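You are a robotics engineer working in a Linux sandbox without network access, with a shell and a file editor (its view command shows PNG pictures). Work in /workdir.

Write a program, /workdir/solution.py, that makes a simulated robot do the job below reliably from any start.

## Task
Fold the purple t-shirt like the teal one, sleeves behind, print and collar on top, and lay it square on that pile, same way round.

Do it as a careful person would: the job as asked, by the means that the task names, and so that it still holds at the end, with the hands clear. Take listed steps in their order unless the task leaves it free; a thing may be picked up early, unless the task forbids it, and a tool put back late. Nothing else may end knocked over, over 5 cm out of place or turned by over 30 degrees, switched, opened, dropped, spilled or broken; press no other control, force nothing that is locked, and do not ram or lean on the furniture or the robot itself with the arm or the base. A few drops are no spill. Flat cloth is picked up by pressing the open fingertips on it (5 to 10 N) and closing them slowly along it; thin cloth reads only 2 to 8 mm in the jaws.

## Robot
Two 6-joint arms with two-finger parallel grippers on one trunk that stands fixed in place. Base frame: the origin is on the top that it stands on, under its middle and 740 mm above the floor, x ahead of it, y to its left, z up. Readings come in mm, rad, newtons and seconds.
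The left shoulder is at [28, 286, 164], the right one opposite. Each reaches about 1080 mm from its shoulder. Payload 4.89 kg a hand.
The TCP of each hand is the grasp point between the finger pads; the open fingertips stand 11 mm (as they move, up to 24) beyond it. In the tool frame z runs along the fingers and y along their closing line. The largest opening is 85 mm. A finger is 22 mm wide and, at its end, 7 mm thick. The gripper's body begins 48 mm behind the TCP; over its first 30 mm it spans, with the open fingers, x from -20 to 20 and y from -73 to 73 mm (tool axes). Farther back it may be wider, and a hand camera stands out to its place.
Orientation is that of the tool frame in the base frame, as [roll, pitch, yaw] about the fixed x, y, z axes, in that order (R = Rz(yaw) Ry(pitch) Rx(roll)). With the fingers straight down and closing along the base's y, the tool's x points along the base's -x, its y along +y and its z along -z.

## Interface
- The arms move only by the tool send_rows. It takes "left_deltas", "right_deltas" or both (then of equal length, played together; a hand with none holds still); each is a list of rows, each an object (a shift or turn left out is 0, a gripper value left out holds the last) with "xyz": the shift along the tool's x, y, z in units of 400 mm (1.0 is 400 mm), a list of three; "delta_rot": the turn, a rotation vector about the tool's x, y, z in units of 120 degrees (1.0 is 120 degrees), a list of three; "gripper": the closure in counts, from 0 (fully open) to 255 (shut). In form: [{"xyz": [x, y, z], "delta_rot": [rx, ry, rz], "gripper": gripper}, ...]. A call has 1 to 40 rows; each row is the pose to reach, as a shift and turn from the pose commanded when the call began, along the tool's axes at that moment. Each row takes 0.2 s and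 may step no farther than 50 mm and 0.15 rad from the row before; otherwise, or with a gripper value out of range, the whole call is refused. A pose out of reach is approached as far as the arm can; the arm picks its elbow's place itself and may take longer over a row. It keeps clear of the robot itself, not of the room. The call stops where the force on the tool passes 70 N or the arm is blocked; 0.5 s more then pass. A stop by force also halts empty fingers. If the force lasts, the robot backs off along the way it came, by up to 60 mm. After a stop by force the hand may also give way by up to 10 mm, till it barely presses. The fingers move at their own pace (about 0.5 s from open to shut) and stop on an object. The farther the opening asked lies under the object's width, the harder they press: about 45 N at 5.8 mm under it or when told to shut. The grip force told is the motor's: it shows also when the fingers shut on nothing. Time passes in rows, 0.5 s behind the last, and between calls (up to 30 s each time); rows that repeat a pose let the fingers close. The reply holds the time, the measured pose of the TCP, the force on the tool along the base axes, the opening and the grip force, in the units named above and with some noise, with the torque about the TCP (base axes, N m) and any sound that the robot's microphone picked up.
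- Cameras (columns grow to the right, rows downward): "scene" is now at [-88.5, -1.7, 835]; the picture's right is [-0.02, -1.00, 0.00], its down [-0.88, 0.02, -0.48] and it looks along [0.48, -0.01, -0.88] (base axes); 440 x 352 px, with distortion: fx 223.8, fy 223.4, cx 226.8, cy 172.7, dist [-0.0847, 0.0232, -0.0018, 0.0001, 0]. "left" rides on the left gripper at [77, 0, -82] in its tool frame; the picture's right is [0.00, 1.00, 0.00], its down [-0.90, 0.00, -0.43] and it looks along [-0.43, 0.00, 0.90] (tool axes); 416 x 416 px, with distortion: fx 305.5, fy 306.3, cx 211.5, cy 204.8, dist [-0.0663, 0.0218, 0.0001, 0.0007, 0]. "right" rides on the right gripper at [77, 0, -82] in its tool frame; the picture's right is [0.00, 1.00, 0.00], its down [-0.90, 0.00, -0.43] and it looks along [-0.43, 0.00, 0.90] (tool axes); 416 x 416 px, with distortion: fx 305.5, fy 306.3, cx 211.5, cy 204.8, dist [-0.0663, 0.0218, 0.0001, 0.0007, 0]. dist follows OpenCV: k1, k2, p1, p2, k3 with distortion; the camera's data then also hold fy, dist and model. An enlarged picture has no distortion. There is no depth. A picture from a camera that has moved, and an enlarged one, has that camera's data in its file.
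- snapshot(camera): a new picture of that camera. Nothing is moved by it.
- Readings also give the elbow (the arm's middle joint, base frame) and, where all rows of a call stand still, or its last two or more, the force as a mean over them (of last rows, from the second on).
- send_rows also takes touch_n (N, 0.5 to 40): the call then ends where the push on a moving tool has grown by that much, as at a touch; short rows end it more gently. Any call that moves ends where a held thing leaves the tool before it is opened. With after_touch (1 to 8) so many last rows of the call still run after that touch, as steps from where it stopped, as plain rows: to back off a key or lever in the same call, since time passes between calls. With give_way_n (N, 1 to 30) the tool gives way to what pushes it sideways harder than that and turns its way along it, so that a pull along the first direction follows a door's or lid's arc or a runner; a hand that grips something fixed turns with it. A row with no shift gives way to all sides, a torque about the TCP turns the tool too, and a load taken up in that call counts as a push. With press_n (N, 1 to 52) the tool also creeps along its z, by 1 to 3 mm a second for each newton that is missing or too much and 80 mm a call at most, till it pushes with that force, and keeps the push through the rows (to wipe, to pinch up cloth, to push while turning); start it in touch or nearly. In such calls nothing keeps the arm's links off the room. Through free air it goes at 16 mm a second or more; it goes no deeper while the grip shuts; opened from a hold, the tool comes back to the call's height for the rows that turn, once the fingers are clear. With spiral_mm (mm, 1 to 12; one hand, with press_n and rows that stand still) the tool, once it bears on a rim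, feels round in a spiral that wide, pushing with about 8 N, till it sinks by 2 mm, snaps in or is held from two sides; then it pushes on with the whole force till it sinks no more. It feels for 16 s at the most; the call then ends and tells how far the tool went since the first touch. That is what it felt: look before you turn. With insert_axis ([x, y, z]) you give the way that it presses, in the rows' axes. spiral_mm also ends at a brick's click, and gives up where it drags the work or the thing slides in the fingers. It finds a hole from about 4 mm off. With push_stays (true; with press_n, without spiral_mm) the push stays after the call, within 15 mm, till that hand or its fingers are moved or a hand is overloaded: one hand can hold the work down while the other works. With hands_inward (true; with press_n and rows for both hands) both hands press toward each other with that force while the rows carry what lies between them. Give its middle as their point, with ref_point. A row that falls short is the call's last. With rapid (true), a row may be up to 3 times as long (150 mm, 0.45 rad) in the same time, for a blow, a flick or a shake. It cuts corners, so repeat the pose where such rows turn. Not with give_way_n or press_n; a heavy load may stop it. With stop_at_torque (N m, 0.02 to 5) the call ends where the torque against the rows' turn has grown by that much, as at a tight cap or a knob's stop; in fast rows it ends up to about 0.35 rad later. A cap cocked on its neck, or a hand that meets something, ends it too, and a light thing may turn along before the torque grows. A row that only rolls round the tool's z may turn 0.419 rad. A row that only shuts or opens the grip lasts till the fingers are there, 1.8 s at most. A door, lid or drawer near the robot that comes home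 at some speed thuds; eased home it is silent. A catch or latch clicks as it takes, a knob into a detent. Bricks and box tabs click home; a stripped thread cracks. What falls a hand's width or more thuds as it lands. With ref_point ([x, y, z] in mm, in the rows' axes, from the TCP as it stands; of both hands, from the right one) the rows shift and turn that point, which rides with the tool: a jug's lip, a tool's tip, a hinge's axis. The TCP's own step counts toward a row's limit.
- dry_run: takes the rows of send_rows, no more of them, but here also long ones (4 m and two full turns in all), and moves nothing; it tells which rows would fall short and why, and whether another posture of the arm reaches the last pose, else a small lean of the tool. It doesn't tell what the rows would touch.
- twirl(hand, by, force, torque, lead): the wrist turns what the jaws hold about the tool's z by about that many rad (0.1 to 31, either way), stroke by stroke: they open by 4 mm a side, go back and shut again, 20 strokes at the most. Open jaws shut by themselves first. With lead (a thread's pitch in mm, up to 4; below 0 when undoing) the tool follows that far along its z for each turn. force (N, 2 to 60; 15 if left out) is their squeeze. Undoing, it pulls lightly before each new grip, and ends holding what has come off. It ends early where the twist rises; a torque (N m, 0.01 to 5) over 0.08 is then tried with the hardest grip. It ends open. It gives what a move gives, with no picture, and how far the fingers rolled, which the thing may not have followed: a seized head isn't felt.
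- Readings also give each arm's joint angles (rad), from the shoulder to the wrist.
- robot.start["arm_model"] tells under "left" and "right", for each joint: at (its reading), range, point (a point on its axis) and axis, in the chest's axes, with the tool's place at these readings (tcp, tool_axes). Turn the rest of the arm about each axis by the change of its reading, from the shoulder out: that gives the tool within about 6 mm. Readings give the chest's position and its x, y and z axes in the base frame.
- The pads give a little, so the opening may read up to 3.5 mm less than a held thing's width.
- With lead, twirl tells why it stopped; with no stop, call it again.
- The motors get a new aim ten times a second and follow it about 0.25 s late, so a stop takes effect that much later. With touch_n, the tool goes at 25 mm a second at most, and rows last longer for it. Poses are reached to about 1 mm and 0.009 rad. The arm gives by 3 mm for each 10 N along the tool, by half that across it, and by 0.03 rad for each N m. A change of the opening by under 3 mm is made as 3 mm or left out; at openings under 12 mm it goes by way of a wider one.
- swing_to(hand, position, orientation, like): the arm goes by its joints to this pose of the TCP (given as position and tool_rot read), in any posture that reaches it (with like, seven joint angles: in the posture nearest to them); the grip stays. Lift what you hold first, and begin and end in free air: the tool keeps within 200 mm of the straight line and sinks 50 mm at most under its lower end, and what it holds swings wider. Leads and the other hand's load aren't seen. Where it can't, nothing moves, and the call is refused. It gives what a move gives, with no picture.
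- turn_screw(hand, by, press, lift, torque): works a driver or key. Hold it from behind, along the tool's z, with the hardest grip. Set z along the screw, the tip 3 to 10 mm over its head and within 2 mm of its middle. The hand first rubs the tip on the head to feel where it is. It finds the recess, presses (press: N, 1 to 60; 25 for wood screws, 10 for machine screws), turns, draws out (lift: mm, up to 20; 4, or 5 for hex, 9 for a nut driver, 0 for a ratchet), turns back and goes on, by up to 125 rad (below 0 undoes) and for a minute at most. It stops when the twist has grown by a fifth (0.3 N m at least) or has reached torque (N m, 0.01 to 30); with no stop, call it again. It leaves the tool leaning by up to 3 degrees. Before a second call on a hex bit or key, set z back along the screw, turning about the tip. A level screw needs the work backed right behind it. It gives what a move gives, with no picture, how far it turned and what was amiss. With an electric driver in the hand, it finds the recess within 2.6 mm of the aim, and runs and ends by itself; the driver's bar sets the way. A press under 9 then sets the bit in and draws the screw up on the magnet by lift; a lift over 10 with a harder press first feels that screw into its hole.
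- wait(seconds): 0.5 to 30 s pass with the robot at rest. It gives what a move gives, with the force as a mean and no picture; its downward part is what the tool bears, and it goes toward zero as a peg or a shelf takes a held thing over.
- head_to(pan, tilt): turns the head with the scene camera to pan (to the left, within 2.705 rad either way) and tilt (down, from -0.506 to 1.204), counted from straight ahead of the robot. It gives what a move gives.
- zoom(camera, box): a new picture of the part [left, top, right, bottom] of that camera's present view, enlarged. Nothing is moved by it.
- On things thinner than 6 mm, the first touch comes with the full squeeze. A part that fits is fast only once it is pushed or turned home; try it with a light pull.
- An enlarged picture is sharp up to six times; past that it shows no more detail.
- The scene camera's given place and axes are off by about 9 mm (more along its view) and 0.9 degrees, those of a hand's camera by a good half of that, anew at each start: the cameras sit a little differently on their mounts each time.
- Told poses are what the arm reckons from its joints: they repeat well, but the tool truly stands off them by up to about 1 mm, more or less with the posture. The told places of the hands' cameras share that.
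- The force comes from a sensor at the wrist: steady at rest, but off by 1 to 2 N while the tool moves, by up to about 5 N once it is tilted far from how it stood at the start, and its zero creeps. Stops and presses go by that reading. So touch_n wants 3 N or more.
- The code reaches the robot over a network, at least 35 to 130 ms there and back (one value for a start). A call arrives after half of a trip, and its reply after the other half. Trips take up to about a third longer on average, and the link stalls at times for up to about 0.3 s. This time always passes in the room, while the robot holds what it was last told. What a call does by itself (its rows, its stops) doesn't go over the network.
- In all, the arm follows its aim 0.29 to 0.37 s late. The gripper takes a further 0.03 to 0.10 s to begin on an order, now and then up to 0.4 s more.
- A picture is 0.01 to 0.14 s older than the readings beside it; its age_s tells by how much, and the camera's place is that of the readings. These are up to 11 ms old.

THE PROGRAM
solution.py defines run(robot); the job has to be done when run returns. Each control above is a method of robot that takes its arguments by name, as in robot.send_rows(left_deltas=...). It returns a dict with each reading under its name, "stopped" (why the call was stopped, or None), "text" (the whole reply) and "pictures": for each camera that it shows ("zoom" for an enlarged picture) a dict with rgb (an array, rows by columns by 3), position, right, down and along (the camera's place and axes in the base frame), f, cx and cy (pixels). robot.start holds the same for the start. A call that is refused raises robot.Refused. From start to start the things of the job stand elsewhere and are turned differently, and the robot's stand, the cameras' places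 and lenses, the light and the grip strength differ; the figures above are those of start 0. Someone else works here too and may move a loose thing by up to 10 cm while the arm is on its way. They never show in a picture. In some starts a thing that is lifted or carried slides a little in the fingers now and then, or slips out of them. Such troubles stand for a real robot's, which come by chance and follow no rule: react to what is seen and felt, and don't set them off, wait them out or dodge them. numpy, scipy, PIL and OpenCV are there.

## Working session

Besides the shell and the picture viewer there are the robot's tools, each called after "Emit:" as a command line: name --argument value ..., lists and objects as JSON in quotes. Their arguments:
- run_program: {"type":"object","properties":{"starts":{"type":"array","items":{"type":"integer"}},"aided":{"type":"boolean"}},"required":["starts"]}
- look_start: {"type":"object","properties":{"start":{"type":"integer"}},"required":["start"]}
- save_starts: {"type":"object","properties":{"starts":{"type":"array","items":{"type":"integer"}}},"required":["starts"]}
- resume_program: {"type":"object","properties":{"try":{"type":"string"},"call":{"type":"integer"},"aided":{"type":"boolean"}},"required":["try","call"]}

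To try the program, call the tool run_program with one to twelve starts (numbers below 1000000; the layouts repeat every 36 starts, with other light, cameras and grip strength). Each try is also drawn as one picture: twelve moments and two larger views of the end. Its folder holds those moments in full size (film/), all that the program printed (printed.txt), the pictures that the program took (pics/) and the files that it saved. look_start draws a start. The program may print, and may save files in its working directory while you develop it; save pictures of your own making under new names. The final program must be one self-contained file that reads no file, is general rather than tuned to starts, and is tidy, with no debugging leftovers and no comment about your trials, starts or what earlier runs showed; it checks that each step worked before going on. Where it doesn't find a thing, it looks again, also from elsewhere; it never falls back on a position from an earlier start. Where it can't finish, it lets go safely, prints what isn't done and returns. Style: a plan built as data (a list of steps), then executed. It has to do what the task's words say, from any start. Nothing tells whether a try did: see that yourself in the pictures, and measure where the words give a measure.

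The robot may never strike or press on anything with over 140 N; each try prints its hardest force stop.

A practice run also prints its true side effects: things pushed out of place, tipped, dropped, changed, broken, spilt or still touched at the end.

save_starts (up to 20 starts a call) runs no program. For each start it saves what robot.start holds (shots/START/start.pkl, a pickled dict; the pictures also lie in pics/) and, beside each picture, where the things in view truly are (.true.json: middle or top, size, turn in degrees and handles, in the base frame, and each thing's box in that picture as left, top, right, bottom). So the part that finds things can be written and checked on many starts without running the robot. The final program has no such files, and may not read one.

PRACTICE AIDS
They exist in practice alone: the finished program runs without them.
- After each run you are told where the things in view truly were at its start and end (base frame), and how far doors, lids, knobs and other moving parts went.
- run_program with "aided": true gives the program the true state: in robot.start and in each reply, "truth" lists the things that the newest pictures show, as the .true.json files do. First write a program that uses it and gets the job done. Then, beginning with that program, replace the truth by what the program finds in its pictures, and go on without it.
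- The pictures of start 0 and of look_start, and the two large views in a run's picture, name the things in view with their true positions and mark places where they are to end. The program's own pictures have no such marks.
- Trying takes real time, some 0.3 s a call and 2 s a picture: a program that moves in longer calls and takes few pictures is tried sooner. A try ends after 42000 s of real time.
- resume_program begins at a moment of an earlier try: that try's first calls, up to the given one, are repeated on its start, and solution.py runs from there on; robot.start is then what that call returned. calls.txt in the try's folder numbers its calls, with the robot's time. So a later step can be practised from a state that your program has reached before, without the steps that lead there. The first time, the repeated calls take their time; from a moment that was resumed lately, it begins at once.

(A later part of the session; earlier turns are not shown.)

```bash
cd /workdir && cat src/p/2_shape.py src/p/3_rig.py
```

```text
Body = namedtuple("Body", "frame corners edges")


def rim_span(outline, frame, stations):
    """The lowest and highest u of the outline at each of these v."""
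    u, v = frame.local(outline.rim)
    near = np.abs(v - np.asarray(stations)[:, None]) < 4
    if not near.any(axis=1).all():
        raise Trouble("the shirt does not lie spread out")
    return np.where(near, u, np.inf).min(axis=1), np.where(near, u, -np.inf).max(axis=1)


def hem_corners(outline, angle):
    """A frame from the middle of the outline's rear end, and that end's corners at +u and at -u."""
    frame = Frame(outline.middle, angle)
    for _ in range(2):
        u, v = frame.local(outline.rim)
        corners = {side: outline.rim[np.argmax(side * u - 1.5 * v)] for side in (1, -1)}
        if length(corners[1] - corners[-1]) < PACKET_WIDTH / 2:
            raise Trouble("the shirt has no straight end")
        frame = Frame((corners[1] + corners[-1]) / 2, bearing(corners[1] - corners[-1]) - QUARTER)
    return frame, corners


def find_hem(outline, angle):
    """As hem_corners, for an end that is as long and as straight as the hem."""
    frame, corners = hem_corners(outline, angle)
    across = Frame(frame.origin, frame.angle - QUARTER)
    bulge, _ = rim_span(outline, across, np.arange(-120.0, 121.0, 20.0))
    if abs(length(corners[1] - corners[-1]) - BODY_WIDTH + 10) > 36 or np.abs(bulge).max() > 28:
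        raise Trouble("the hem does not lie flat")
    return frame, corners


def find_body(outline, angle, reach, folded=()):
    """The lower body of a shirt that runs roughly along angle from its hem, for at least reach.

    The frame starts at the hem, on the middle line. The sides in folded are folded in.
    """
    frame, corners = hem_corners(outline, angle)
    stations = np.arange(40.0, reach, 10.0)
    edges = dict(zip((-1, 1), rim_span(outline, frame, stations)))
    middles = np.mean([edges[side] - side * (PACKET_WIDTH if side in folded else BODY_WIDTH) / 2
                       for side in edges], axis=0)
    slope, offset = np.polyfit(stations, middles, 1)
    frame = Frame(frame.point(offset, 0), frame.angle + np.arctan(slope))
    return Body(frame, corners, dict(zip((-1, 1), rim_span(outline, frame, stations))))


def find_cuff(outline, frame, side, table_edge):
    """The u and v of a place on the table just inside the cuff on that side, however the sleeve lies."""
    u, v = frame.local(outline.cells)
    on_table = outline.cells[:, 0] < table_edge
    out = np.where((v > 225) & (v < 390) & on_table, side * u, 0)
    sleeve = out > max(BODY_WIDTH / 2 + 4, out.max() - 45)
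    if sleeve.sum() < 60:
        raise Trouble("a sleeve is hidden under the shirt")
    middle = min(v[sleeve].mean() - 5, v[sleeve].max() - 14)
    return side * (out[np.abs(v - middle) < 8].max() - 12), middle


def find_packet(outline, angle):
    """A frame along the packet's middle line from its folded end, and the slope of that end in it."""
    frame = Frame(outline.middle, angle)
    u, v = frame.local(outline.rim)
    fold = (np.abs(u) < 65) & (v < 0)
    if fold.sum() < 20:
        raise Trouble("the shirt has no folded end")
    slope, offset = np.polyfit(u[fold], v[fold], 1)
    end = Frame(frame.point(0, offset), angle - np.arctan(slope))
    stations = np.arange(25.0, 180.0, 10.0)
    slope, offset = np.polyfit(stations, np.mean(rim_span(outline, end, stations), axis=0), 1)
    return Frame(end.point(offset, 0), end.angle + np.arctan(slope)), slope


# ---------------------------------------------------------------- the hanging shirt

Sight = namedtuple("Sight", "origin lowest print_area")


def sight_hanging(view, centre, half_width, half_height):
    """The cloth's lowest corner and its print, as seen on an upright plane through centre."""
    across = unit(np.cross(UP, centre - view.origin))
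    plane = (centre + np.arange(-half_height, half_height, 1.5)[:, None, None] * UP
             + np.arange(-half_width, half_width, 1.5)[None, :, None] * across)
    cloth = largest(morph(view.sample(view.colour("purple"), plane) > 0.5, cv2.MORPH_OPEN, 2))
    if not cloth.any():
        raise Trouble("the hanging shirt is not in sight")
    points = plane[cloth]
    corner = points[(np.linalg.norm(points - points[0], axis=1) < 45) & (points[:, 2] < points[0, 2] + 25)]
    design = view.sample(print_mask(view, centre), plane) > 0.5
    return Sight(view.origin, at(corner.mean(0), points[0, 2]), design.sum() * 1.5 ** 2)


def facing_print(sights):
    """The sights that show the print, if it faces them and is not just glimpsed in a fold."""
    showing = [sight for sight in sights if sight.print_area > 700]
    return showing if len(showing) > 1 and max(sight.print_area for sight in sights) > 1600 else []


def triangulate(sights):
    """Where the lines of sight to the lowest corner meet."""
    rays = [unit(sight.lowest - sight.origin) for sight in sights]
    across = [np.eye(3) - np.outer(ray, ray) for ray in rays]
    across = [matrix + 0.004 * np.eye(3) for matrix in across]
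    return np.linalg.solve(sum(across), sum(matrix @ sight.lowest for matrix, sight in zip(across, sights)))

# ---------------------------------------------------------------- the robot

PARKED = {hand: (vec(560, 170 * SIDE[hand], 380), aim(-1.0 * SIDE[hand])) for hand in HANDS}
ASIDE = {hand: (vec(480, 495 * SIDE[hand], 300), aim(0)) for hand in HANDS}
HANDS_APART = 84
ROW_TURN = 0.145
EMPTY = 0.8  # the jaws read less than this with no cloth in them


class Rig:
    """Moves the hands through waypoints, each a dict of hand: (position, rotation or None)."""

    def __init__(self, robot):
        self.robot, self.reply = robot, robot.start
        self.pose = {hand: self.measured(hand) for hand in HANDS}
        self.holding = set()
        self.parking = dict(PARKED)
        self.head = None
        self.error = np.zeros(6)

    def measured(self, hand):
        return (np.array(self.reply[hand + "_position"], float),
                Rotation.from_euler("xyz", self.reply[hand + "_tool_rot"]))

    def position(self, hand):
        return self.pose[hand][0]

    def width(self, hand):
        return self.reply[hand + "_width"]

    def rows(self, waypoints, step, apart=HANDS_APART):
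        """The waypoints cut into rows."""
        hands = [hand for hand in HANDS if any(hand in waypoint for waypoint in waypoints)]
        rows = [{hand: self.pose[hand] for hand in hands}]
        for waypoint in waypoints:
            start, goal = rows[-1], dict(rows[-1])
            for hand, (position, rotation) in waypoint.items():
                goal[hand] = position, leaned(hand, position, start[hand][1] if rotation is None else rotation)
            rows += stretch_rows(start, goal, step)
        gaps = [hand_gap({**self.pose, **row}) for row in rows]
        if min(gaps) < min(apart, gaps[0] - 5):
            raise OutOfReach("the hands would meet")
        return rows[1:]

    def deltas(self, rows, openings=()):
        """The rows as the robot takes them; openings are for the first rows, None for no change."""
        calls = {}
        for hand in rows[0]:
            position, rotation = self.pose[hand]
            deltas = [{"xyz": (rotation.inv().apply(row[hand][0] - position) / 400).tolist(),
                       "delta_rot": ((rotation.inv() * row[hand][1]).as_rotvec() / np.radians(120)).tolist()}
                      for row in rows]
            for delta, opening in zip(deltas, openings):
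                if opening is not None:
                    delta["gripper"] = int(round(255 * (1 - opening / FULL_OPENING)))
            calls[hand + "_deltas"] = deltas
        return calls

    def miss(self, row):
        return max(length(self.position(hand) - position) for hand, (position, _) in row.items())

    def send(self, rows, openings=(), **options):
        """Plays the rows and checks that the hands still hold what they held."""
        self.reply = self.robot.send_rows(**self.deltas(rows, openings), **options)
        for hand, (position, rotation) in rows[-1].items():
            reached = self.measured(hand)
            arrived = length(reached[0] - position) <= 3 and (reached[1].inv() * rotation).magnitude() <= 0.03
            self.pose[hand] = rows[-1][hand] if arrived and not (options or self.reply["stopped"]) else reached
        slipped = {hand for hand in self.holding if self.width(hand) < EMPTY}
        self.holding -= slipped
        if slipped:
            raise Trouble(f"the cloth slipped out of the {' and the '.join(slipped)} hand")

    def move(self, *waypoints, step=48, opening=None, rest=0):
        """Goes through the waypoints. Where the arms narrowly miss a row, they go on with the next."""
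        rows = waypoints + waypoints[-1:] * rest
        for _ in range(7):
            rows = self.rows(rows, step)
            self.send(rows[:40], [opening])
            misses = [self.miss(row) for row in rows[:40]]
            done = len(misses) if misses[-1] <= 12 else np.argmin(misses) + 1
            rows = rows[done:]
            if self.reply["stopped"] or misses[done - 1] > (28 if rows else 12):
                break
            if not rows:
                return
        raise Trouble(f"a move fell short ({self.reply['stopped'] or 'out of reach'})")

    def touch_down(self, waypoint):
        """Lowers the hands to the waypoint, or gently onto what they meet."""
        self.send(self.rows([waypoint], step=20), touch_n=8)
        if self.miss(waypoint) > 28:
            raise Trouble("something is in the fingers' way")

    def hindrances(self, *waypoints):
        """The hands that could not follow the waypoints, or "both" if they would be in each other's way."""
        try:
            rows = self.rows(waypoints, step=48, apart=HANDS_APART + 6)
        except OutOfReach:
            return {"both"}
        calls = -(-len(rows) // 40)
        for k in range(calls):
            lines = self.robot.dry_run(**self.deltas(rows[k::calls]))["text"].splitlines()
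            found = {"both" if "other arm" in line else line.split()[0] for line in lines if "short" in line}
            if found:
                return found
        return set()

    def shut(self, hands, openings, **options):
        """Shuts the fingers by way of these openings and checks that there is cloth in them."""
        self.send([{hand: self.pose[hand] for hand in hands}] * len(openings), openings, **options)
        self.holding |= {hand for hand in hands if self.width(hand) >= EMPTY}
        if not self.holding.issuperset(hands):
            raise Trouble("the fingers shut on nothing")

    def pinch(self, hands, opening):
        """Picks up flat cloth: presses the open fingertips on it and closes them slowly."""
        self.shut(hands, [None, None] + list(np.linspace(opening, 0, 5)[1:]), press_n=7)

    def release(self, shifts, opening):
        """Opens the fingers, shifts each hand off the cloth and lifts it clear."""
        self.holding -= set(shifts)
        waypoints = [{hand: (self.position(hand) + share * shift + rise * UP, None)
                      for hand, shift in shifts.items()} for share, rise in ((0, 0), (1, 0), (1, 70))]
        self.send(self.rows(waypoints, step=45, apart=0), [opening])

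    def park(self):
        """Takes both hands out of the scene camera's view of the table, one by one if need be."""
        for hands in (HANDS, HANDS[:1], HANDS[1:], HANDS[:1]):
            away = {hand: self.position(hand) for hand in hands
                    if length(self.position(hand) - self.parking[hand][0]) > 10}
            if away:
                with suppress(Trouble):
                    self.move({hand: (at(place, max(place[2], 160)), None) for hand, place in away.items()},
                              {hand: self.parking[hand] for hand in away})

    def zoom(self, points):
        """An enlarged picture of the scene camera that shows these points."""
        pixels = View(self.head).pixel(points)
        size = self.head["rgb"].shape[1::-1]
        box = np.concatenate([np.clip(pixels.min(0), 0, size), np.clip(pixels.max(0) + 1, 0, size)])
        return self.robot.zoom(camera="scene", box=[int(side) for side in box])["pictures"]["zoom"]

    def look(self, low, high):
        """The scene camera's view of the box between these corners."""
        return View(self.zoom(box_corners(low, high)), self.error)

    def hand_view(self, hand):
        return View(self.robot.snapshot(camera=hand)["pictures"][hand])


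def hand_gap(poses):
    """How near the two hands' axes come, from the fingertips to the wrists."""
    left, right = (poses[hand][0] + np.linspace(FINGERTIPS, -WRIST_BACK, 8)[:, None] * poses[hand][1].apply(UP)
                   for hand in HANDS)
    return np.linalg.norm(left[:, None] - right, axis=-1).min()


def stretch_rows(start, goal, step):
    """Even rows from start to goal, none of them longer than step or turning too far."""
    count = 1
    while count <= 200:
        rows = [{hand: between(hand, start[hand], goal[hand], (k + 1) / count) for hand in goal}
                for k in range(count)]
        excess = max(max(length(b[hand][0] - a[hand][0]) / step,
                         (a[hand][1].inv() * b[hand][1]).magnitude() / ROW_TURN)
                     for a, b in zip([start] + rows, rows) for hand in goal)
        if excess <= 1:
            return rows
        count = max(count + 1, int(count * excess))
    raise OutOfReach("the way leads over an arm's base")


def between(hand, start, goal, share):
    """The pose that lies this share of the way from start to goal, the way round that the wrist can turn."""
    position = start[0] + share * (goal[0] - start[0])
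    turn = (start[1].inv() * goal[1]).as_rotvec()
    roll = wrist_roll(hand, *goal) - wrist_roll(hand, *start)
    if abs(turn[2] + roll) > np.pi and length(turn) > 0.1:
        turn -= 2 * np.pi * unit(turn)
    return position, leaned(hand, position, start[1] * Rotation.from_rotvec(share * turn))
```

```bash
cd /workdir && cat src/p/4_moves.py
```

```text
# ---------------------------------------------------------------- ways of handling cloth

LEVEL = Rotation.identity()
Way = namedtuple("Way", "cost hand style rotation wrists")  # for one hand to pinch and follow a route


def tipped(way, tilt, turn=0.0):
    """A turn about the vertical, then a tilt that puts the wrist ahead of the fingers along way."""
    return Rotation.from_rotvec(tilt * unit(np.cross(UP, way))) * Rotation.from_euler("z", turn)


def tool_poses(hand, track, rotation):
    """The TCP's poses for a track: two above the pinch, those along the track, and two clear of its end."""
    start, (end, last) = track[0][0], track[-1]
    off = end + 55 * at(last.apply(UP), 0) + 14 * UP
    poses = []
    for place, change in [(start + 90 * UP, LEVEL), (start + 42 * UP, LEVEL), *track,
                          (off, last), (off + 70 * UP, last)]:
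        wish = change * rotation
        fingers = leaned(hand, place - FINGERTIPS * wish.apply(UP), wish).apply(UP)
        poses.append((place - FINGERTIPS * fingers + 11 * length(fingers[:2]) * UP, wish))
    return poses


def strain(hand, places, fingers):
    """For fingertips at these places, pointing along fingers: where the wrist has to be, how far the hand
    has to lean for that, and how near it comes to its own shoulder."""
    wrists = places - (FINGERTIPS + WRIST_BACK) * fingers
    x, y, _ = (wrists - ARM_BASE[hand]).T
    room = np.hypot(x, y)
    cramped = np.maximum(WRIST_ROOM - room, 0)
    wrists[:, :2] += np.column_stack([x, y]) * (cramped / room)[:, None]
    angles = np.arctan2(y, x) - SIDE[hand] * np.arccos(WRIST_ASIDE / (room + cramped))
    shoulders = ARM_BASE[hand][:2] + WRIST_ASIDE * np.column_stack([np.cos(angles), np.sin(angles)])
    gaps = [np.linalg.norm((places - back * fingers)[:, :2] - shoulders, axis=1) for back in (0, 80)]
    return wrists, cramped / WRIST_BACK / np.abs(fingers[:, 2]), np.min(gaps)


def find_ways(hand, route, styles, closing, stiffness):
    """The least awkward ways for a hand to do its part, its fingers closing along closing."""
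    ways = []
    for style, heading in itertools.product(styles, (closing + QUARTER, closing - QUARTER)):
        places, changes = zip(*route(hand, style))
        places, changes = np.array(places), Rotation.concatenate(changes)
        outward = toward(heading) @ unit(at(places[0] - ARM_BASE[hand], 0))
        for slant in (0, 0.13, -0.13, 0.26, -0.26, 0.39, -0.39, 0.52, -0.52):
            rotation = aim(heading, QUARTER + slant)
            wrists, leans, gap = strain(hand, places, changes.apply(rotation.apply(UP)))
            if leans[0] < 0.08 and leans.max() < 0.9 and gap > 66:
                cost = styles[style] + 4 * abs(slant) - 0.8 * outward + 20 * leans[0]
                cost += stiffness * (leans.max() + max(100 - gap, 0) / 150)
                ways.append(Way(cost, hand, style, rotation, wrists))
    return sorted(ways, key=lambda way: way.cost)[:160]


class Hold:
    """Cloth in the fingers, on its way along a route."""

    def __init__(self, rig, route, ways):
        self.rig, self.route, self.ways = rig, route, ways
        self.hands = [way.hand for way in ways]
        self.passed = 3

    def waypoints(self):
        tracks = [tool_poses(way.hand, self.route(way.hand, way.style), way.rotation) for way in self.ways]
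        return [dict(zip(self.hands, poses)) for poses in zip(*tracks)]

    def advance(self, count=None, **options):
        """Goes on by so many places of the route, or to its end."""
        waypoints = self.waypoints()[self.passed:-2][:count]
        self.passed += len(waypoints)
        self.rig.move(*waypoints, **options)

    def slip_off(self, opening):
        """Opens a little and draws the fingers off, so that the cloth's edge falls flat."""
        end, off = self.waypoints()[-3:-1]
        self.rig.release({hand: off[hand][0] - end[hand][0] for hand in self.hands}, opening)


def pick_up(rig, route, styles, closing, opening, hands=HANDS, stiffness=0):
    """Pinches the cloth in the least awkward way in which the hands can follow the route.

    route(hand, style) gives a track: the places of the fingertips from the pinch on, each with the
    hand's turn since the pinch. Each hand takes one of the styles, {style: cost}. The stiffer the
    cloth, the more it costs if a hand has to lean on the way.
    """
    choices = itertools.product(*(find_ways(hand, route, styles, closing, stiffness) for hand in hands))
    hopeless, trials = set(), 0
    for ways in sorted(choices, key=lambda ways: sum(way.cost for way in ways)):
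        if trials > 250 or not hopeless.isdisjoint(map(id, ways)):
            continue
        if len(ways) > 1 and np.linalg.norm(ways[0].wrists - ways[1].wrists, axis=1).min() < HANDS_APART + 7:
            continue
        hold = Hold(rig, route, ways)
        waypoints = hold.waypoints()
        hindrances = rig.hindrances(*waypoints)
        if not hindrances:
            rig.move(*waypoints[:2], opening=opening)
            rig.touch_down(waypoints[2])
            rig.pinch(hands, opening)
            return hold
        hopeless |= {id(way) for way in ways if way.hand in hindrances}
        trials += 1
    raise OutOfReach("the hands cannot get at the cloth")


def fold_track(start, end, tilt):
    """Carries the cloth over in an arc that is a little flatter than it would allow."""
    return [(start + (end - start) * (1 - np.cos(np.pi * share)) / 2
             + 0.35 * np.sin(np.pi * share) * length(end - start) * UP, tipped(end - start, tilt * share))
            for share in np.linspace(0, 1, 9)]


def trailing_curve(hanging, drag):
    """(distance still to go, height) for laying down hanging cloth so that it trails.

    Along a parabola the cloth settles with no slack; the drag on top of that pulls it smooth.
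    """
    return [(hanging * share ** 2 + drag * share, hanging * share)
            for share in (1.06, 0.98, 0.88, 0.75, 0.6, 0.45, 0.3, 0.15, 0)]


def off_pile(pile, points):
    """How far the points lie outside the pile, seen from above."""
    u, v = pile.frame.local(points)
    u, v = np.abs(u) - pile.width / 2, np.abs(v) - pile.length / 2
    return np.hypot(np.maximum(u, 0), np.maximum(v, 0)) + np.minimum(np.maximum(u, v), 0)


def choose_site(edge, pile):
    """Where the shirt can lie flat, face down: a frame from the middle of its hem to its collar.

    On a shallow table the collar end hangs over the far edge.
    """
    half = [(0, 0), (75, 0), (152, 0), (152, 70), (152, 140), (152, 210), (152, 270), (190, 240),
            (215, 280), (232, 305), (190, 365), (132, 395), (52, 430)]
    shape = np.array(half + [(-u, v) for u, v in half[1:]] + [(0, 100), (0, 200), (0, 300)], float)
    cuffs = np.abs(shape[:, 0]) == 215
    natural = 0.0 if pile.frame.v[0] < 0 else np.pi
    origins = grid(np.arange(NEAREST, edge - 50, 8), np.arange(-240.0, 241, 8)).reshape(-1, 1, 3)
    best = None
    for angle in natural + np.radians(np.arange(-24, 25, 4)):
        points = origins + shape[:, :1] * toward(angle + QUARTER) + shape[:, 1:] * toward(angle)
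        crowding = [(points[..., 0] - edge + 15, 1), (points[:, cuffs, 0] - edge + 50, 15),
                    (55 - off_pile(pile, points), 3), (15 - off_pile(pile, points), 10),
                    (np.abs(points[..., 1]) - 400, 2), (NEAREST - 45 - points[..., 0], 10),
                    (POST_RADIUS + 45 - np.linalg.norm(points, axis=-1), 30)]
        crowding += [(215 - np.linalg.norm(points - base, axis=-1), 10) for base in ARM_BASE.values()]
        cost = sum(weight * np.maximum(depth, 0).sum(1) for depth, weight in crowding)
        cost += 200 * abs(angle - natural) + 0.1 * np.linalg.norm(points.mean(1) - vec(390, 0), axis=-1)
        if best is None or cost.min() < best[0]:
            best = cost.min(), Frame(origins[cost.argmin(), 0], angle)
    return best[1]
```

```bash
cd /workdir && cat src/p/5_steps.py src/p/6_plan.py; cat tools/mk.sh
```

```text
# ---------------------------------------------------------------- the steps

SIDE_GAP = 66  # from the packet's middle line to each hand
FOLDING_TILTS = {0.5: 0, 0.25: 0.5, 0.0: 1}  # of a hand at the end of a fold, with their costs
STACKING_TILTS = {(0.6, 0.6): 0, (0.9, 0.6): 0.1, (1.2, 0.6): 0.4, (0.3, 0.3): 0.5, (0.0, 0.0): 1}  # first, last


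class Job:
    """What is known of the table, and the steps that work on it."""

    def __init__(self, robot):
        self.rig = Rig(robot)
        self.edge = self.pile = self.site = None
        self.side = {}       # for each hand, the sign of the site's u on its side
        self.holder = None   # the hand that the shirt hangs from
        self.spin = 0.0      # how far that hand is turned
        self.cuff = None     # where to pick the shirt up, if that is known
        self.lie = None      # the bearing from the hem to the collar, as the shirt was last laid
        self.outline = self.hem = self.body = None
        self.tries = 0       # how often the present step has failed

    # ---- looking

    def look_at_pile(self):
        view = self.rig.look(vec(-130, -560), vec(self.edge, 560))
        rough = Outline(view, view.colour("teal"), PILE_TOP, "teal shirt")
        pile = find_pile(self.rig.look(rough.cells.min(0) - 50, rough.cells.max(0) + 50))
        if abs(pile.width - PILE_WIDTH) > 12 or abs(pile.length - PILE_LENGTH) > 12:
            raise Trouble("the teal shirt is partly hidden")
        return pile

    def follow_pile(self):
        """Takes note of where the pile is now, if all of it can be seen."""
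        with suppress(Trouble):
            self.pile = self.look_at_pile()

    def look_at_shirt(self, height=CLOTH_TOP):
        """Clears the view and finds the shirt's outline."""
        self.rig.park()
        view = self.rig.look(vec(0, -520), vec(self.edge + 40, 520))
        rough = Outline(view, view.colour("purple"), height, "purple shirt")
        view = self.rig.look(rough.cells.min(0) - 30, rough.cells.max(0) + 30)
        self.outline = Outline(view, view.colour("purple"), height, "purple shirt")
        return self.outline

    def calibrate(self):
        """Finds how the scene camera sits on its mount, by showing it the fingertips."""
        rig = self.rig
        rig.robot.head_to(pan=0.0, tilt=HEAD_TILT)
        rig.head = rig.robot.snapshot(camera="scene")["pictures"]["scene"]
        sightings = []
        for x, y, heading in ((430, 200, QUARTER), (220, 130, 2.2)):
            rig.move({hand: (vec(x, y * SIDE[hand], 170 + 30 * self.tries), aim(-heading * SIDE[hand], 0.8))
                      for hand in HANDS}, opening=0, rest=1)
            for hand in HANDS:
                position, rotation = rig.measured(hand)
                picture = rig.zoom(box_corners(position - 70, position + 70))
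                pixel, match = find_fingertips(picture, position, rotation)
                if match > 0.6:
                    sightings.append((picture, position, pixel))
        if len(sightings) < 3:
            raise Trouble("the scene camera does not show the fingertips")
        rig.error = mount_error(sightings)

    def survey(self):
        """Finds the table's edge and the pile. An arm that hides the pile is parked farther aside."""
        rig = self.rig
        for aside in ([], ["left"], ["right"]):
            rig.parking = {hand: (ASIDE if hand in aside else PARKED)[hand] for hand in HANDS}
            rig.park()
            self.edge = find_table_edge(rig.look(vec(240, -300), vec(770, 300)))
            with suppress(Trouble):
                self.pile = self.look_at_pile()
                break
        else:
            raise Trouble("the teal shirt is not in full view")
        self.site = choose_site(self.edge, self.pile)
        self.side = {hand: SIDE[hand] * int(np.sign(self.site.u[1])) for hand in HANDS}
        self.holder = min(HANDS, key=self.side.get)

    # ---- spreading the shirt

    def hanging_pose(self, hand, spin=0.0):
        return vec(min(370, self.edge - 110), 60 * SIDE[hand], 620), aim(SIDE[hand] * (spin - 0.35))

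    def watching_pose(self, hand, heading):
        """The free hand's pose for looking at the hanging shirt's lower end."""
        heading *= -SIDE[hand]
        camera = self.hanging_pose(OTHER[hand])[0] - 330 * toward(heading) - 330 * UP
        return camera - aim(heading, 0.55).apply(HAND_CAMERA), aim(heading, 0.55)

    def find_grips(self):
        """Places to pick the shirt up by, cuffs first, as (point, closing direction)."""
        rig, hand = self.rig, self.holder
        outline = self.look_at_shirt(3)
        sightings = [find_corners(outline)]
        for shift in (50, -50):
            above = vec(max(outline.middle[0] - 23, 170), np.clip(outline.middle[1] + shift * SIDE[hand], -200, 200), 370)
            rig.move({hand: (above, aim(0)), OTHER[hand]: ASIDE[OTHER[hand]]},
                     opening=FULL_OPENING, rest=1)
            with suppress(Trouble):
                view = rig.hand_view(hand)
                sightings.append(find_corners(Outline(view, view.colour("purple"), 3, "purple shirt")))
        corners = rank_corners(sightings)
        if self.cuff is not None:
            corners = sorted(corners, key=lambda corner:
                             length(corner.point - self.cuff) - 100 * begins_cuff(corner, corners))
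        grips = []
        for corner in corners:
            point = corner.point + 38 * corner.edge + (6 + 4 * self.tries) * corner.inward
            if off_pile(self.pile, point) > 0:
                point = self.off_the_pile(point, corner.inward, 33)
            grips.append((point, bearing(corner.inward)))
        return [(at(point, 3 if off_pile(self.pile, point) > 0 else PILE_TOP + 15), closing)
                for point, closing in grips + [(outline.middle, QUARTER)]
                if point[0] < self.edge - 20 and not -20 < off_pile(self.pile, point) < 33]

    def hang_up(self):
        """Lifts the shirt by one place, so that it hangs free."""
        rig, hand = self.rig, self.holder
        for point, closing in self.find_grips():
            with suppress(OutOfReach):
                lifting = [(point, LEVEL), (at(point, 220), LEVEL)]
                hold = pick_up(rig, lambda *_: lifting, {None: 0}, closing, 45, [hand])
                break
        else:
            raise Trouble("the hand cannot get at the shirt")
        self.cuff = None
        rig.move(hold.waypoints()[3], {hand: self.hanging_pose(hand)})

    def look_round(self, spin):
        """Spins the hanging shirt and gives the free hand's sights of it, from its side round to the front."""
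        rig, holder, taker = self.rig, self.holder, OTHER[self.holder]
        self.spin = np.clip(spin, -3.1, 2.7)
        sights = []
        for heading in (1.6, 2.05, 2.5):
            rig.move({holder: self.hanging_pose(holder, self.spin), taker: self.watching_pose(taker, heading)},
                     opening=None, rest=1 if sights else 9)
            sights.append(sight_hanging(rig.hand_view(taker), rig.position(holder) - 350 * UP, 200, 250))
        return sights

    def face_print(self):
        """Spins the hanging shirt till its print, or else the closed side of its folds, faces the free hand."""
        glimpses = {}
        for spin in (0.0, -3.0, -1.5, 1.5):
            sights = self.look_round(spin)
            areas = [sight.print_area for sight in sights]
            if max(areas) > 0 and not facing_print(sights):
                sights = self.look_round(spin + 0.7 * np.sign(areas[0] - areas[2]))
            if facing_print(sights):
                return facing_print(sights)
            glimpses[spin] = sum(areas)
        return self.look_round(wrap(max(glimpses, key=glimpses.get) + np.pi))

    def take_lowest(self, sights):
        """The free hand takes the lowest corner that it has seen. Whether it got it."""
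        rig, hand = self.rig, OTHER[self.holder]
        grip, tip = rig.position(self.holder), triangulate(sights)
        if length(at(tip - grip, 0)) > 130 or tip[2] < 50:
            return False
        heading = -SIDE[hand] * np.clip(-SIDE[hand] * bearing(grip - tip), 1.6, 2.35)
        rotation = aim(heading, np.interp(tip[2], (70, 140), (0.85, 0.55)))
        rig.move({hand: (tip + 25 * UP - 90 * toward(heading), rotation)}, opening=76, rest=1)
        with suppress(Trouble):
            tip = triangulate(sights + 2 * [sight_hanging(rig.hand_view(hand), tip + 10 * UP, 30, 50)])
        rig.move({hand: (tip + 25 * UP, rotation)}, step=35)
        with suppress(Trouble):
            rig.shut([hand], [0])
            return True
        rig.move({hand: (tip + 25 * UP - 120 * toward(heading), rotation)}, opening=FULL_OPENING, rest=8)
        return False

    def take_sleeves(self):
        """Takes the lowest corner under the print. If the shirt hangs by a sleeve, that is the other one."""
        sights = self.face_print()
        for _ in range(4):
            if self.take_lowest(sights):
                return
            sights = self.look_round(self.spin - np.copysign(0.5, self.spin))
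        raise Trouble("the free hand did not get the lowest corner")

    def lay_out(self):
        """Stretches the shirt between its sleeves and lays it out so that its hem lies flat."""
        rig, holder, taker = self.rig, self.holder, OTHER[self.holder]
        span = length(rig.position(holder) - rig.position(taker)) - 5
        away = self.site.v[0] > 0
        hem = vec(min(self.edge - 42, 470) if away else np.clip(self.edge - 320, 270, 330),
                  np.clip(self.site.point(0, 200)[1], -70, 70))
        to_pile = vec(0, np.sign(self.pile.frame.origin[1]))
        flank = BODY_WIDTH / 2 * to_pile - 80 * self.site.v
        frame = Frame(self.off_the_pile(hem + flank, -to_pile, 0) - flank, 0.0 if away else np.pi)
        nearest = 175 + max(abs(frame.origin[1]) - 70, 0)
        rotations = {holder: self.hanging_pose(holder, np.clip(self.spin, -2.1, 2.0))[1], taker: aim(-SIDE[taker] * QUARTER, 1.4)}
        laying = []
        for ahead, height in trailing_curve(CUFF_TO_HEM, 70):
            centre = frame.point(0, ahead - 290, FINGERTIPS + max(height, 55))
            centre[0] = max(centre[0], nearest)
            half = frame.u * (span if height > 120 else min(span, 390)) / 2
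            laying.append({hand: (centre + self.side[hand] * half, rotations[hand]) for hand in HANDS})
        middle = (rig.position(holder) + rig.position(taker)) / 2
        start = (laying[0][holder][0] + laying[0][taker][0]) / 2
        waypoints = []
        for share in (1 / 3, 2 / 3):
            half = 0.45 * span * (self.side[taker] * frame.u * np.sin(share * QUARTER) - UP * np.cos(share * QUARTER))
            centre = middle + share * (start - middle)
            turning = between(taker, rig.pose[taker], (centre + half, rotations[taker]), share)[1]
            waypoints.append({holder: (centre - half, rotations[holder]), taker: (centre + half, turning)})
        rig.move(*waypoints, laying[0], rest=3)
        rig.move(*laying[1:], step=40)
        rig.release(dict.fromkeys(HANDS, 20 * UP), 50)
        self.lie = frame.angle + np.pi

    def check_hem(self):
        """If a hand held a corner of the hem, the sleeve that it should have held trails instead."""
        outline = self.look_at_shirt()
        try:
            self.hem = find_hem(outline, self.lie)
        except Trouble:
            if self.cuff is None:
                self.cuff = outline.rim[np.argmin(outline.rim @ toward(self.lie))]
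                self.holder = OTHER[self.holder]
            raise

    def lay_face_down(self):
        """Lifts the shirt by the corners of its hem and lays it on the site.

        That turns it over if it lay the other way round, and else only lays it afresh.
        """
        self.follow_pile()
        site = self.site = choose_site(self.edge, self.pile)
        frame, corners = self.hem
        way = int(np.sign(frame.v @ site.v))
        grips = {}
        for hand, side in self.side.items():
            inward = -way * side * frame.u
            point = at(corners[way * side], 4) + (10 + 4 * self.tries) * frame.v + 14 * inward
            grips[hand] = self.off_the_pile(point, inward, 24)
        gap = length(grips["left"] - grips["right"]) + 8
        turn = wrap(site.angle - bearing(way * frame.v))
        lifting = site.local(frame.origin)[1] + np.array((70, 200, 330) if way > 0 else (-50, -90, -60))
        room = np.inf if site.v[0] > 0 else BODY_LENGTH + 20
        curve = list(zip(lifting, (170, 330, 460)))
        curve += [(min(22 + ahead, room), 8 + height) for ahead, height in trailing_curve(BODY_LENGTH - 26, 60)]

        def route(hand, tilt):
            return [(grips[hand], LEVEL)] + [
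                (site.point(self.side[hand] * gap / 2, v, z), tipped(-site.v, tilt * max(z - 170, 0) / 290, turn))
                for v, z in curve]

        hold = pick_up(self.rig, route, {0.0: 0, 0.4: 0.2, 0.7: 0.6}, frame.angle, 36)
        hold.advance(4, rest=3)
        hold.advance(step=40)
        hold.slip_off(32)
        self.lie, self.cuff = site.angle, site.point(205 * self.side[self.holder], 285)

    def check_face(self):
        if shows_print(self.look_at_shirt()):
            self.holder = OTHER[self.holder]
            raise Trouble("the shirt lies face up, so the hands have to swap sleeves")

    def check_spread(self):
        outline = self.look_at_shirt()
        body = self.body = find_body(outline, self.site.angle, 200)
        if np.abs(body.edges[1] - body.edges[-1] - BODY_WIDTH).max() > 19 + 7 * self.tries:
            raise Trouble("the shirt does not lie spread out")
        for side in (1, -1):
            if side * find_cuff(outline, body.frame, side, self.edge)[0] < 166 - 8 * self.tries:
                raise Trouble("a sleeve is curled up")
        self.cuff = None

    # ---- folding

    def off_the_pile(self, point, way, room):
        """The point, moved along way till the fingers have that much room beside the pile."""
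        for _ in range(10):
            if off_pile(self.pile, point) < room:
                point = point + 4 * way
        return point

    def fold_side(self, hand, height):
        """Folds the side by that hand onto the back, by the cuff and the hem's corner."""
        side, frame = self.side[hand], self.body.frame
        self.follow_pile()

        def mirrored(u, v, crease, shift, z):
            start = self.off_the_pile(frame.point(u - 5 * side * self.tries, v, 4), -side * frame.u, 45)
            return start, frame.point(2 * side * crease - frame.local(start)[0], v + shift, z)

        u, v = find_cuff(self.outline, frame, side, self.edge)
        overhang = np.clip((frame.point(0, BODY_LENGTH)[0] - self.edge - 20) / 100, 0, 1)
        sleeve = mirrored(u, v, 94 + 0.13 * (side * u - 193) - 9 * overhang, -8, height)
        hem = frame.local(self.body.corners[side])[1]
        styles = {(tilt, inset): cost + (inset - 15) / 15
                  for tilt, cost in FOLDING_TILTS.items() for inset in (15, 45)}

        def route(which, style):
            tilt, inset = style
            corner = mirrored(side * (BODY_WIDTH / 2 - 13), hem + inset, 93, 0, 10)
            near, far = sorted((corner, sleeve), key=lambda fold: fold[0][0])
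            return fold_track(*(near if which == hand else far), tilt)

        hold = pick_up(self.rig, route, styles, frame.angle + QUARTER, 32)
        hold.advance()
        hold.slip_off(24)

    def fold_left(self):
        self.fold_side("left", 14)

    def check_left(self):
        side, outline = self.side["left"], self.look_at_shirt()
        body = self.body = find_body(outline, self.site.angle, 200, folded=[side])
        widths = body.edges[1] - body.edges[-1]
        if widths.min() < 210 or (side * body.frame.local(outline.rim)[0]).max() > 125:
            raise Trouble("the left side is not folded in")

    def fold_right(self):
        self.fold_side("right", 22)

    def check_strip(self):
        outline = self.look_at_shirt(8)
        body = self.body = find_body(outline, self.site.angle, 250, folded=[1, -1])
        widths = body.edges[1] - body.edges[-1]
        if widths.min() < 135 or np.ptp(body.frame.local(outline.rim)[0]) > PACKET_WIDTH + 35:
            raise Trouble("the sides are not folded in")

    def fold_hem(self):
        """Folds the hem up over the shoulders, first drawing them onto the table if they overhang."""
        rig, frame = self.rig, self.body.frame
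        drag = max(frame.point(0, BODY_LENGTH)[0] - self.edge + 20, 0)
        drag *= drag > 15
        collar = BODY_LENGTH - drag if drag else min(frame.local(self.outline.rim)[1].max(), BODY_LENGTH + 15)
        top = 80 + 1.15 * drag
        styles = {(tilt, 10 + 4 * self.tries + more): cost + more / 25
                  for tilt, cost in FOLDING_TILTS.items() for more in (0, 10, 22)}

        def route(hand, style):
            tilt, inside = style
            u, end = self.side[hand] * SIDE_GAP, collar - 42 + inside
            start = frame.point(u, frame.local(self.body.corners[self.side[hand]])[1] + inside, 7)
            if not drag:
                return fold_track(start, frame.point(u, end, 20), tilt)
            curve = [(inside + 15, top / 2, 0), (inside + 5, top, 0), (end - 230, max(0.85 * top, 150), 0),
                     (end - 130, 140, 0), (end - 60, 85, 0), (end - 20, 45, 0.6), (end, 20, 1)]
            return [(start, LEVEL)] + [(frame.point(u, v, z), tipped(frame.v, share * tilt)) for v, z, share in curve]

        hold = pick_up(rig, route, styles, frame.angle, 40)
        if drag:
            hold.advance(5, step=36, rest=1)
            collar = self.sight_collar(frame, collar)
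        hold.advance()
        hold.slip_off(24)

    def sight_collar(self, frame, expected):
        """The v at which the hands' cameras see the shirt end."""
        ends = []
        for hand in HANDS:
            with suppress(Trouble):
                view = self.rig.hand_view(hand)
                u, v = frame.local(Outline(view, view.colour("purple"), CLOTH_TOP, "purple shirt").rim)
                ends.append(v[np.abs(u) < 75].max(initial=0))
        return np.clip(max(ends, default=expected), expected - 40, expected + 60)

    def check_packet(self):
        outline = self.look_at_shirt(12)
        _, width, depth = outline.box(self.site.angle)
        if abs(width - PACKET_WIDTH - 3) > 26 + 3 * self.tries or abs(depth - PACKET_LENGTH) > 40 or shows_print(outline):
            raise Trouble("the shirt is not folded to the size of the pile")

    def stack(self):
        """Lifts the packet by its fold and lays it on the pile, which turns the print up."""
        frame, slope = find_packet(self.outline, self.site.angle)
        hanging = PACKET_LENGTH - 25
        styles = {(gap, swing, *tilts): cost + (SIDE_GAP - gap) / 12 + 1.5 * swing
                  for tilts, cost in STACKING_TILTS.items() for gap in (SIDE_GAP, 42) for swing in (0, 0.45, 0.9)}

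        def route(hand, style):
            """Where the fold is askew, the hands keep the packet's middle line straight."""
            gap, swing, first_tilt, last_tilt = style
            pile, u = self.pile.frame, self.side[hand] * gap
            track = [(frame.point(u, 11 + slope * u, 12), LEVEL), (frame.point(u, 50, 130 - slope * u), LEVEL),
                     (frame.point(u, 110, hanging + 115 - slope * u), LEVEL)]
            for ahead, height in [(hanging + 30, hanging + 50)] + trailing_curve(hanging, 25)[1:]:
                share = min(height / hanging, 1)
                tilt = last_tilt + share * (first_tilt - last_tilt)
                middle = pile.point(0, 25 - PACKET_LENGTH / 2 + ahead - 20 * (tilt - last_tilt),
                                    PILE_TOP + 12 + height)
                along = slope * (pile.v - share * (pile.v + UP)) - pile.u
                aside = -np.sign(pile.origin[1]) * swing * min(share / 0.3, 1)
                track.append((middle + u * along, tipped(toward(pile.angle + np.pi + aside), tilt,
                                                         wrap(pile.angle + np.pi - frame.angle) + aside)))
            return track

        hold = pick_up(self.rig, route, styles, frame.angle, 46, stiffness=7)
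        hold.advance(2, rest=1)
        self.follow_pile()
        hold.advance(1, step=40, rest=3)
        hold.advance(step=30)
        hold.slip_off(28)

    def check_pile(self):
        outline = self.look_at_shirt(PILE_TOP + 20)
        u, v = self.pile.frame.local(outline.rim)
        misses = np.array([u.max(), -u.min(), v.max(), -v.min()]) - np.repeat([PACKET_WIDTH, PACKET_LENGTH], 2) / 2
        if np.abs(misses).max() > 32:
            raise Trouble("the shirt does not lie square on the pile")
        if not shows_print(outline):
            raise Trouble("the print does not show on top")

    def let_go(self):
        """Lays down whatever the hands hold, over the table, and leaves them open and clear of it."""
        rig, hands = self.rig, sorted(self.rig.holding)
        if hands:
            middle = np.mean([rig.position(hand) for hand in hands], axis=0)
            if middle[2] > 70:
                with suppress(Trouble):
                    shift = at(self.site.point(0, 260) - middle, 0)
                    rig.move({hand: (rig.position(hand) + shift, None) for hand in hands})
                with suppress(Trouble):
                    rig.move({hand: (at(rig.position(hand), 100), None) for hand in hands})
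        low = [hand for hand in HANDS if hand in hands or rig.position(hand)[2] < 160]
        if low:
            rig.release(dict.fromkeys(low, 20 * UP), 40)


# ---------------------------------------------------------------- the plan

# When a step fails, the plan goes on from the first of its back_to, next time from the second, and so on.
Step = namedtuple("Step", "name action back_to")

SETBACKS = 16
AFRESH = [Job.hang_up]
PLAN = [
    Step("calibrate the scene camera", Job.calibrate, [Job.calibrate]),
    Step("find the pile and room to fold", Job.survey, [Job.calibrate]),
    Step("hang the shirt from one hand", Job.hang_up, AFRESH),
    Step("take it by both sleeves", Job.take_sleeves, AFRESH),
    Step("lay it out", Job.lay_out, AFRESH),
    Step("see the hem lie flat", Job.check_hem, AFRESH),
    Step("lay it on its face", Job.lay_face_down, [Job.check_hem] * 2 + AFRESH),
    Step("see it lie face down", Job.check_face, AFRESH),
    Step("see it lie spread", Job.check_spread, [Job.check_hem] * 2 + AFRESH),
    Step("fold in the left side", Job.fold_left, [Job.check_spread, Job.check_hem] + AFRESH),
    Step("see the left side folded", Job.check_left, AFRESH),
    Step("fold in the right side", Job.fold_right, [Job.check_left] * 2 + AFRESH),
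    Step("see both sides folded", Job.check_strip, AFRESH),
    Step("fold up the hem", Job.fold_hem, [Job.check_strip] * 2 + AFRESH),
    Step("see the packet's size", Job.check_packet, AFRESH),
    Step("lay it on the pile", Job.stack, [Job.check_packet] * 2 + AFRESH),
    Step("see it lie square, print up", Job.check_pile, AFRESH),
]


def run(robot):
    job = Job(robot)
    actions = [step.action for step in PLAN]
    index, failures = 0, [0] * len(PLAN)
    while index < len(PLAN):
        step = PLAN[index]
        job.tries = min(failures[index], 3)
        try:
            step.action(job)
            index += 1
        except (Trouble, robot.Refused) as trouble:
            print(f"Could not {step.name}: {trouble}.")
            with suppress(Trouble, robot.Refused):
                job.let_go()
            if sum(failures) == SETBACKS:
                print("Not done: " + "; ".join(step.name for step in PLAN[index:]) + ".")
                return
            back_to = step.back_to[failures[index] % len(step.back_to)]
            failures[index] += 1
            index = actions.index(back_to)
    print("The purple t-shirt lies folded on the pile.")
#!/bin/bash
cd /workdir
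if [ "$1" = final ]; then cat src/p/*.py > solution.py; else cat src/p/*.py src/wrap.py exp/$1.py > solution.py; fi
python3 -m py_compile solution.py; wc -l solution.py; date
```

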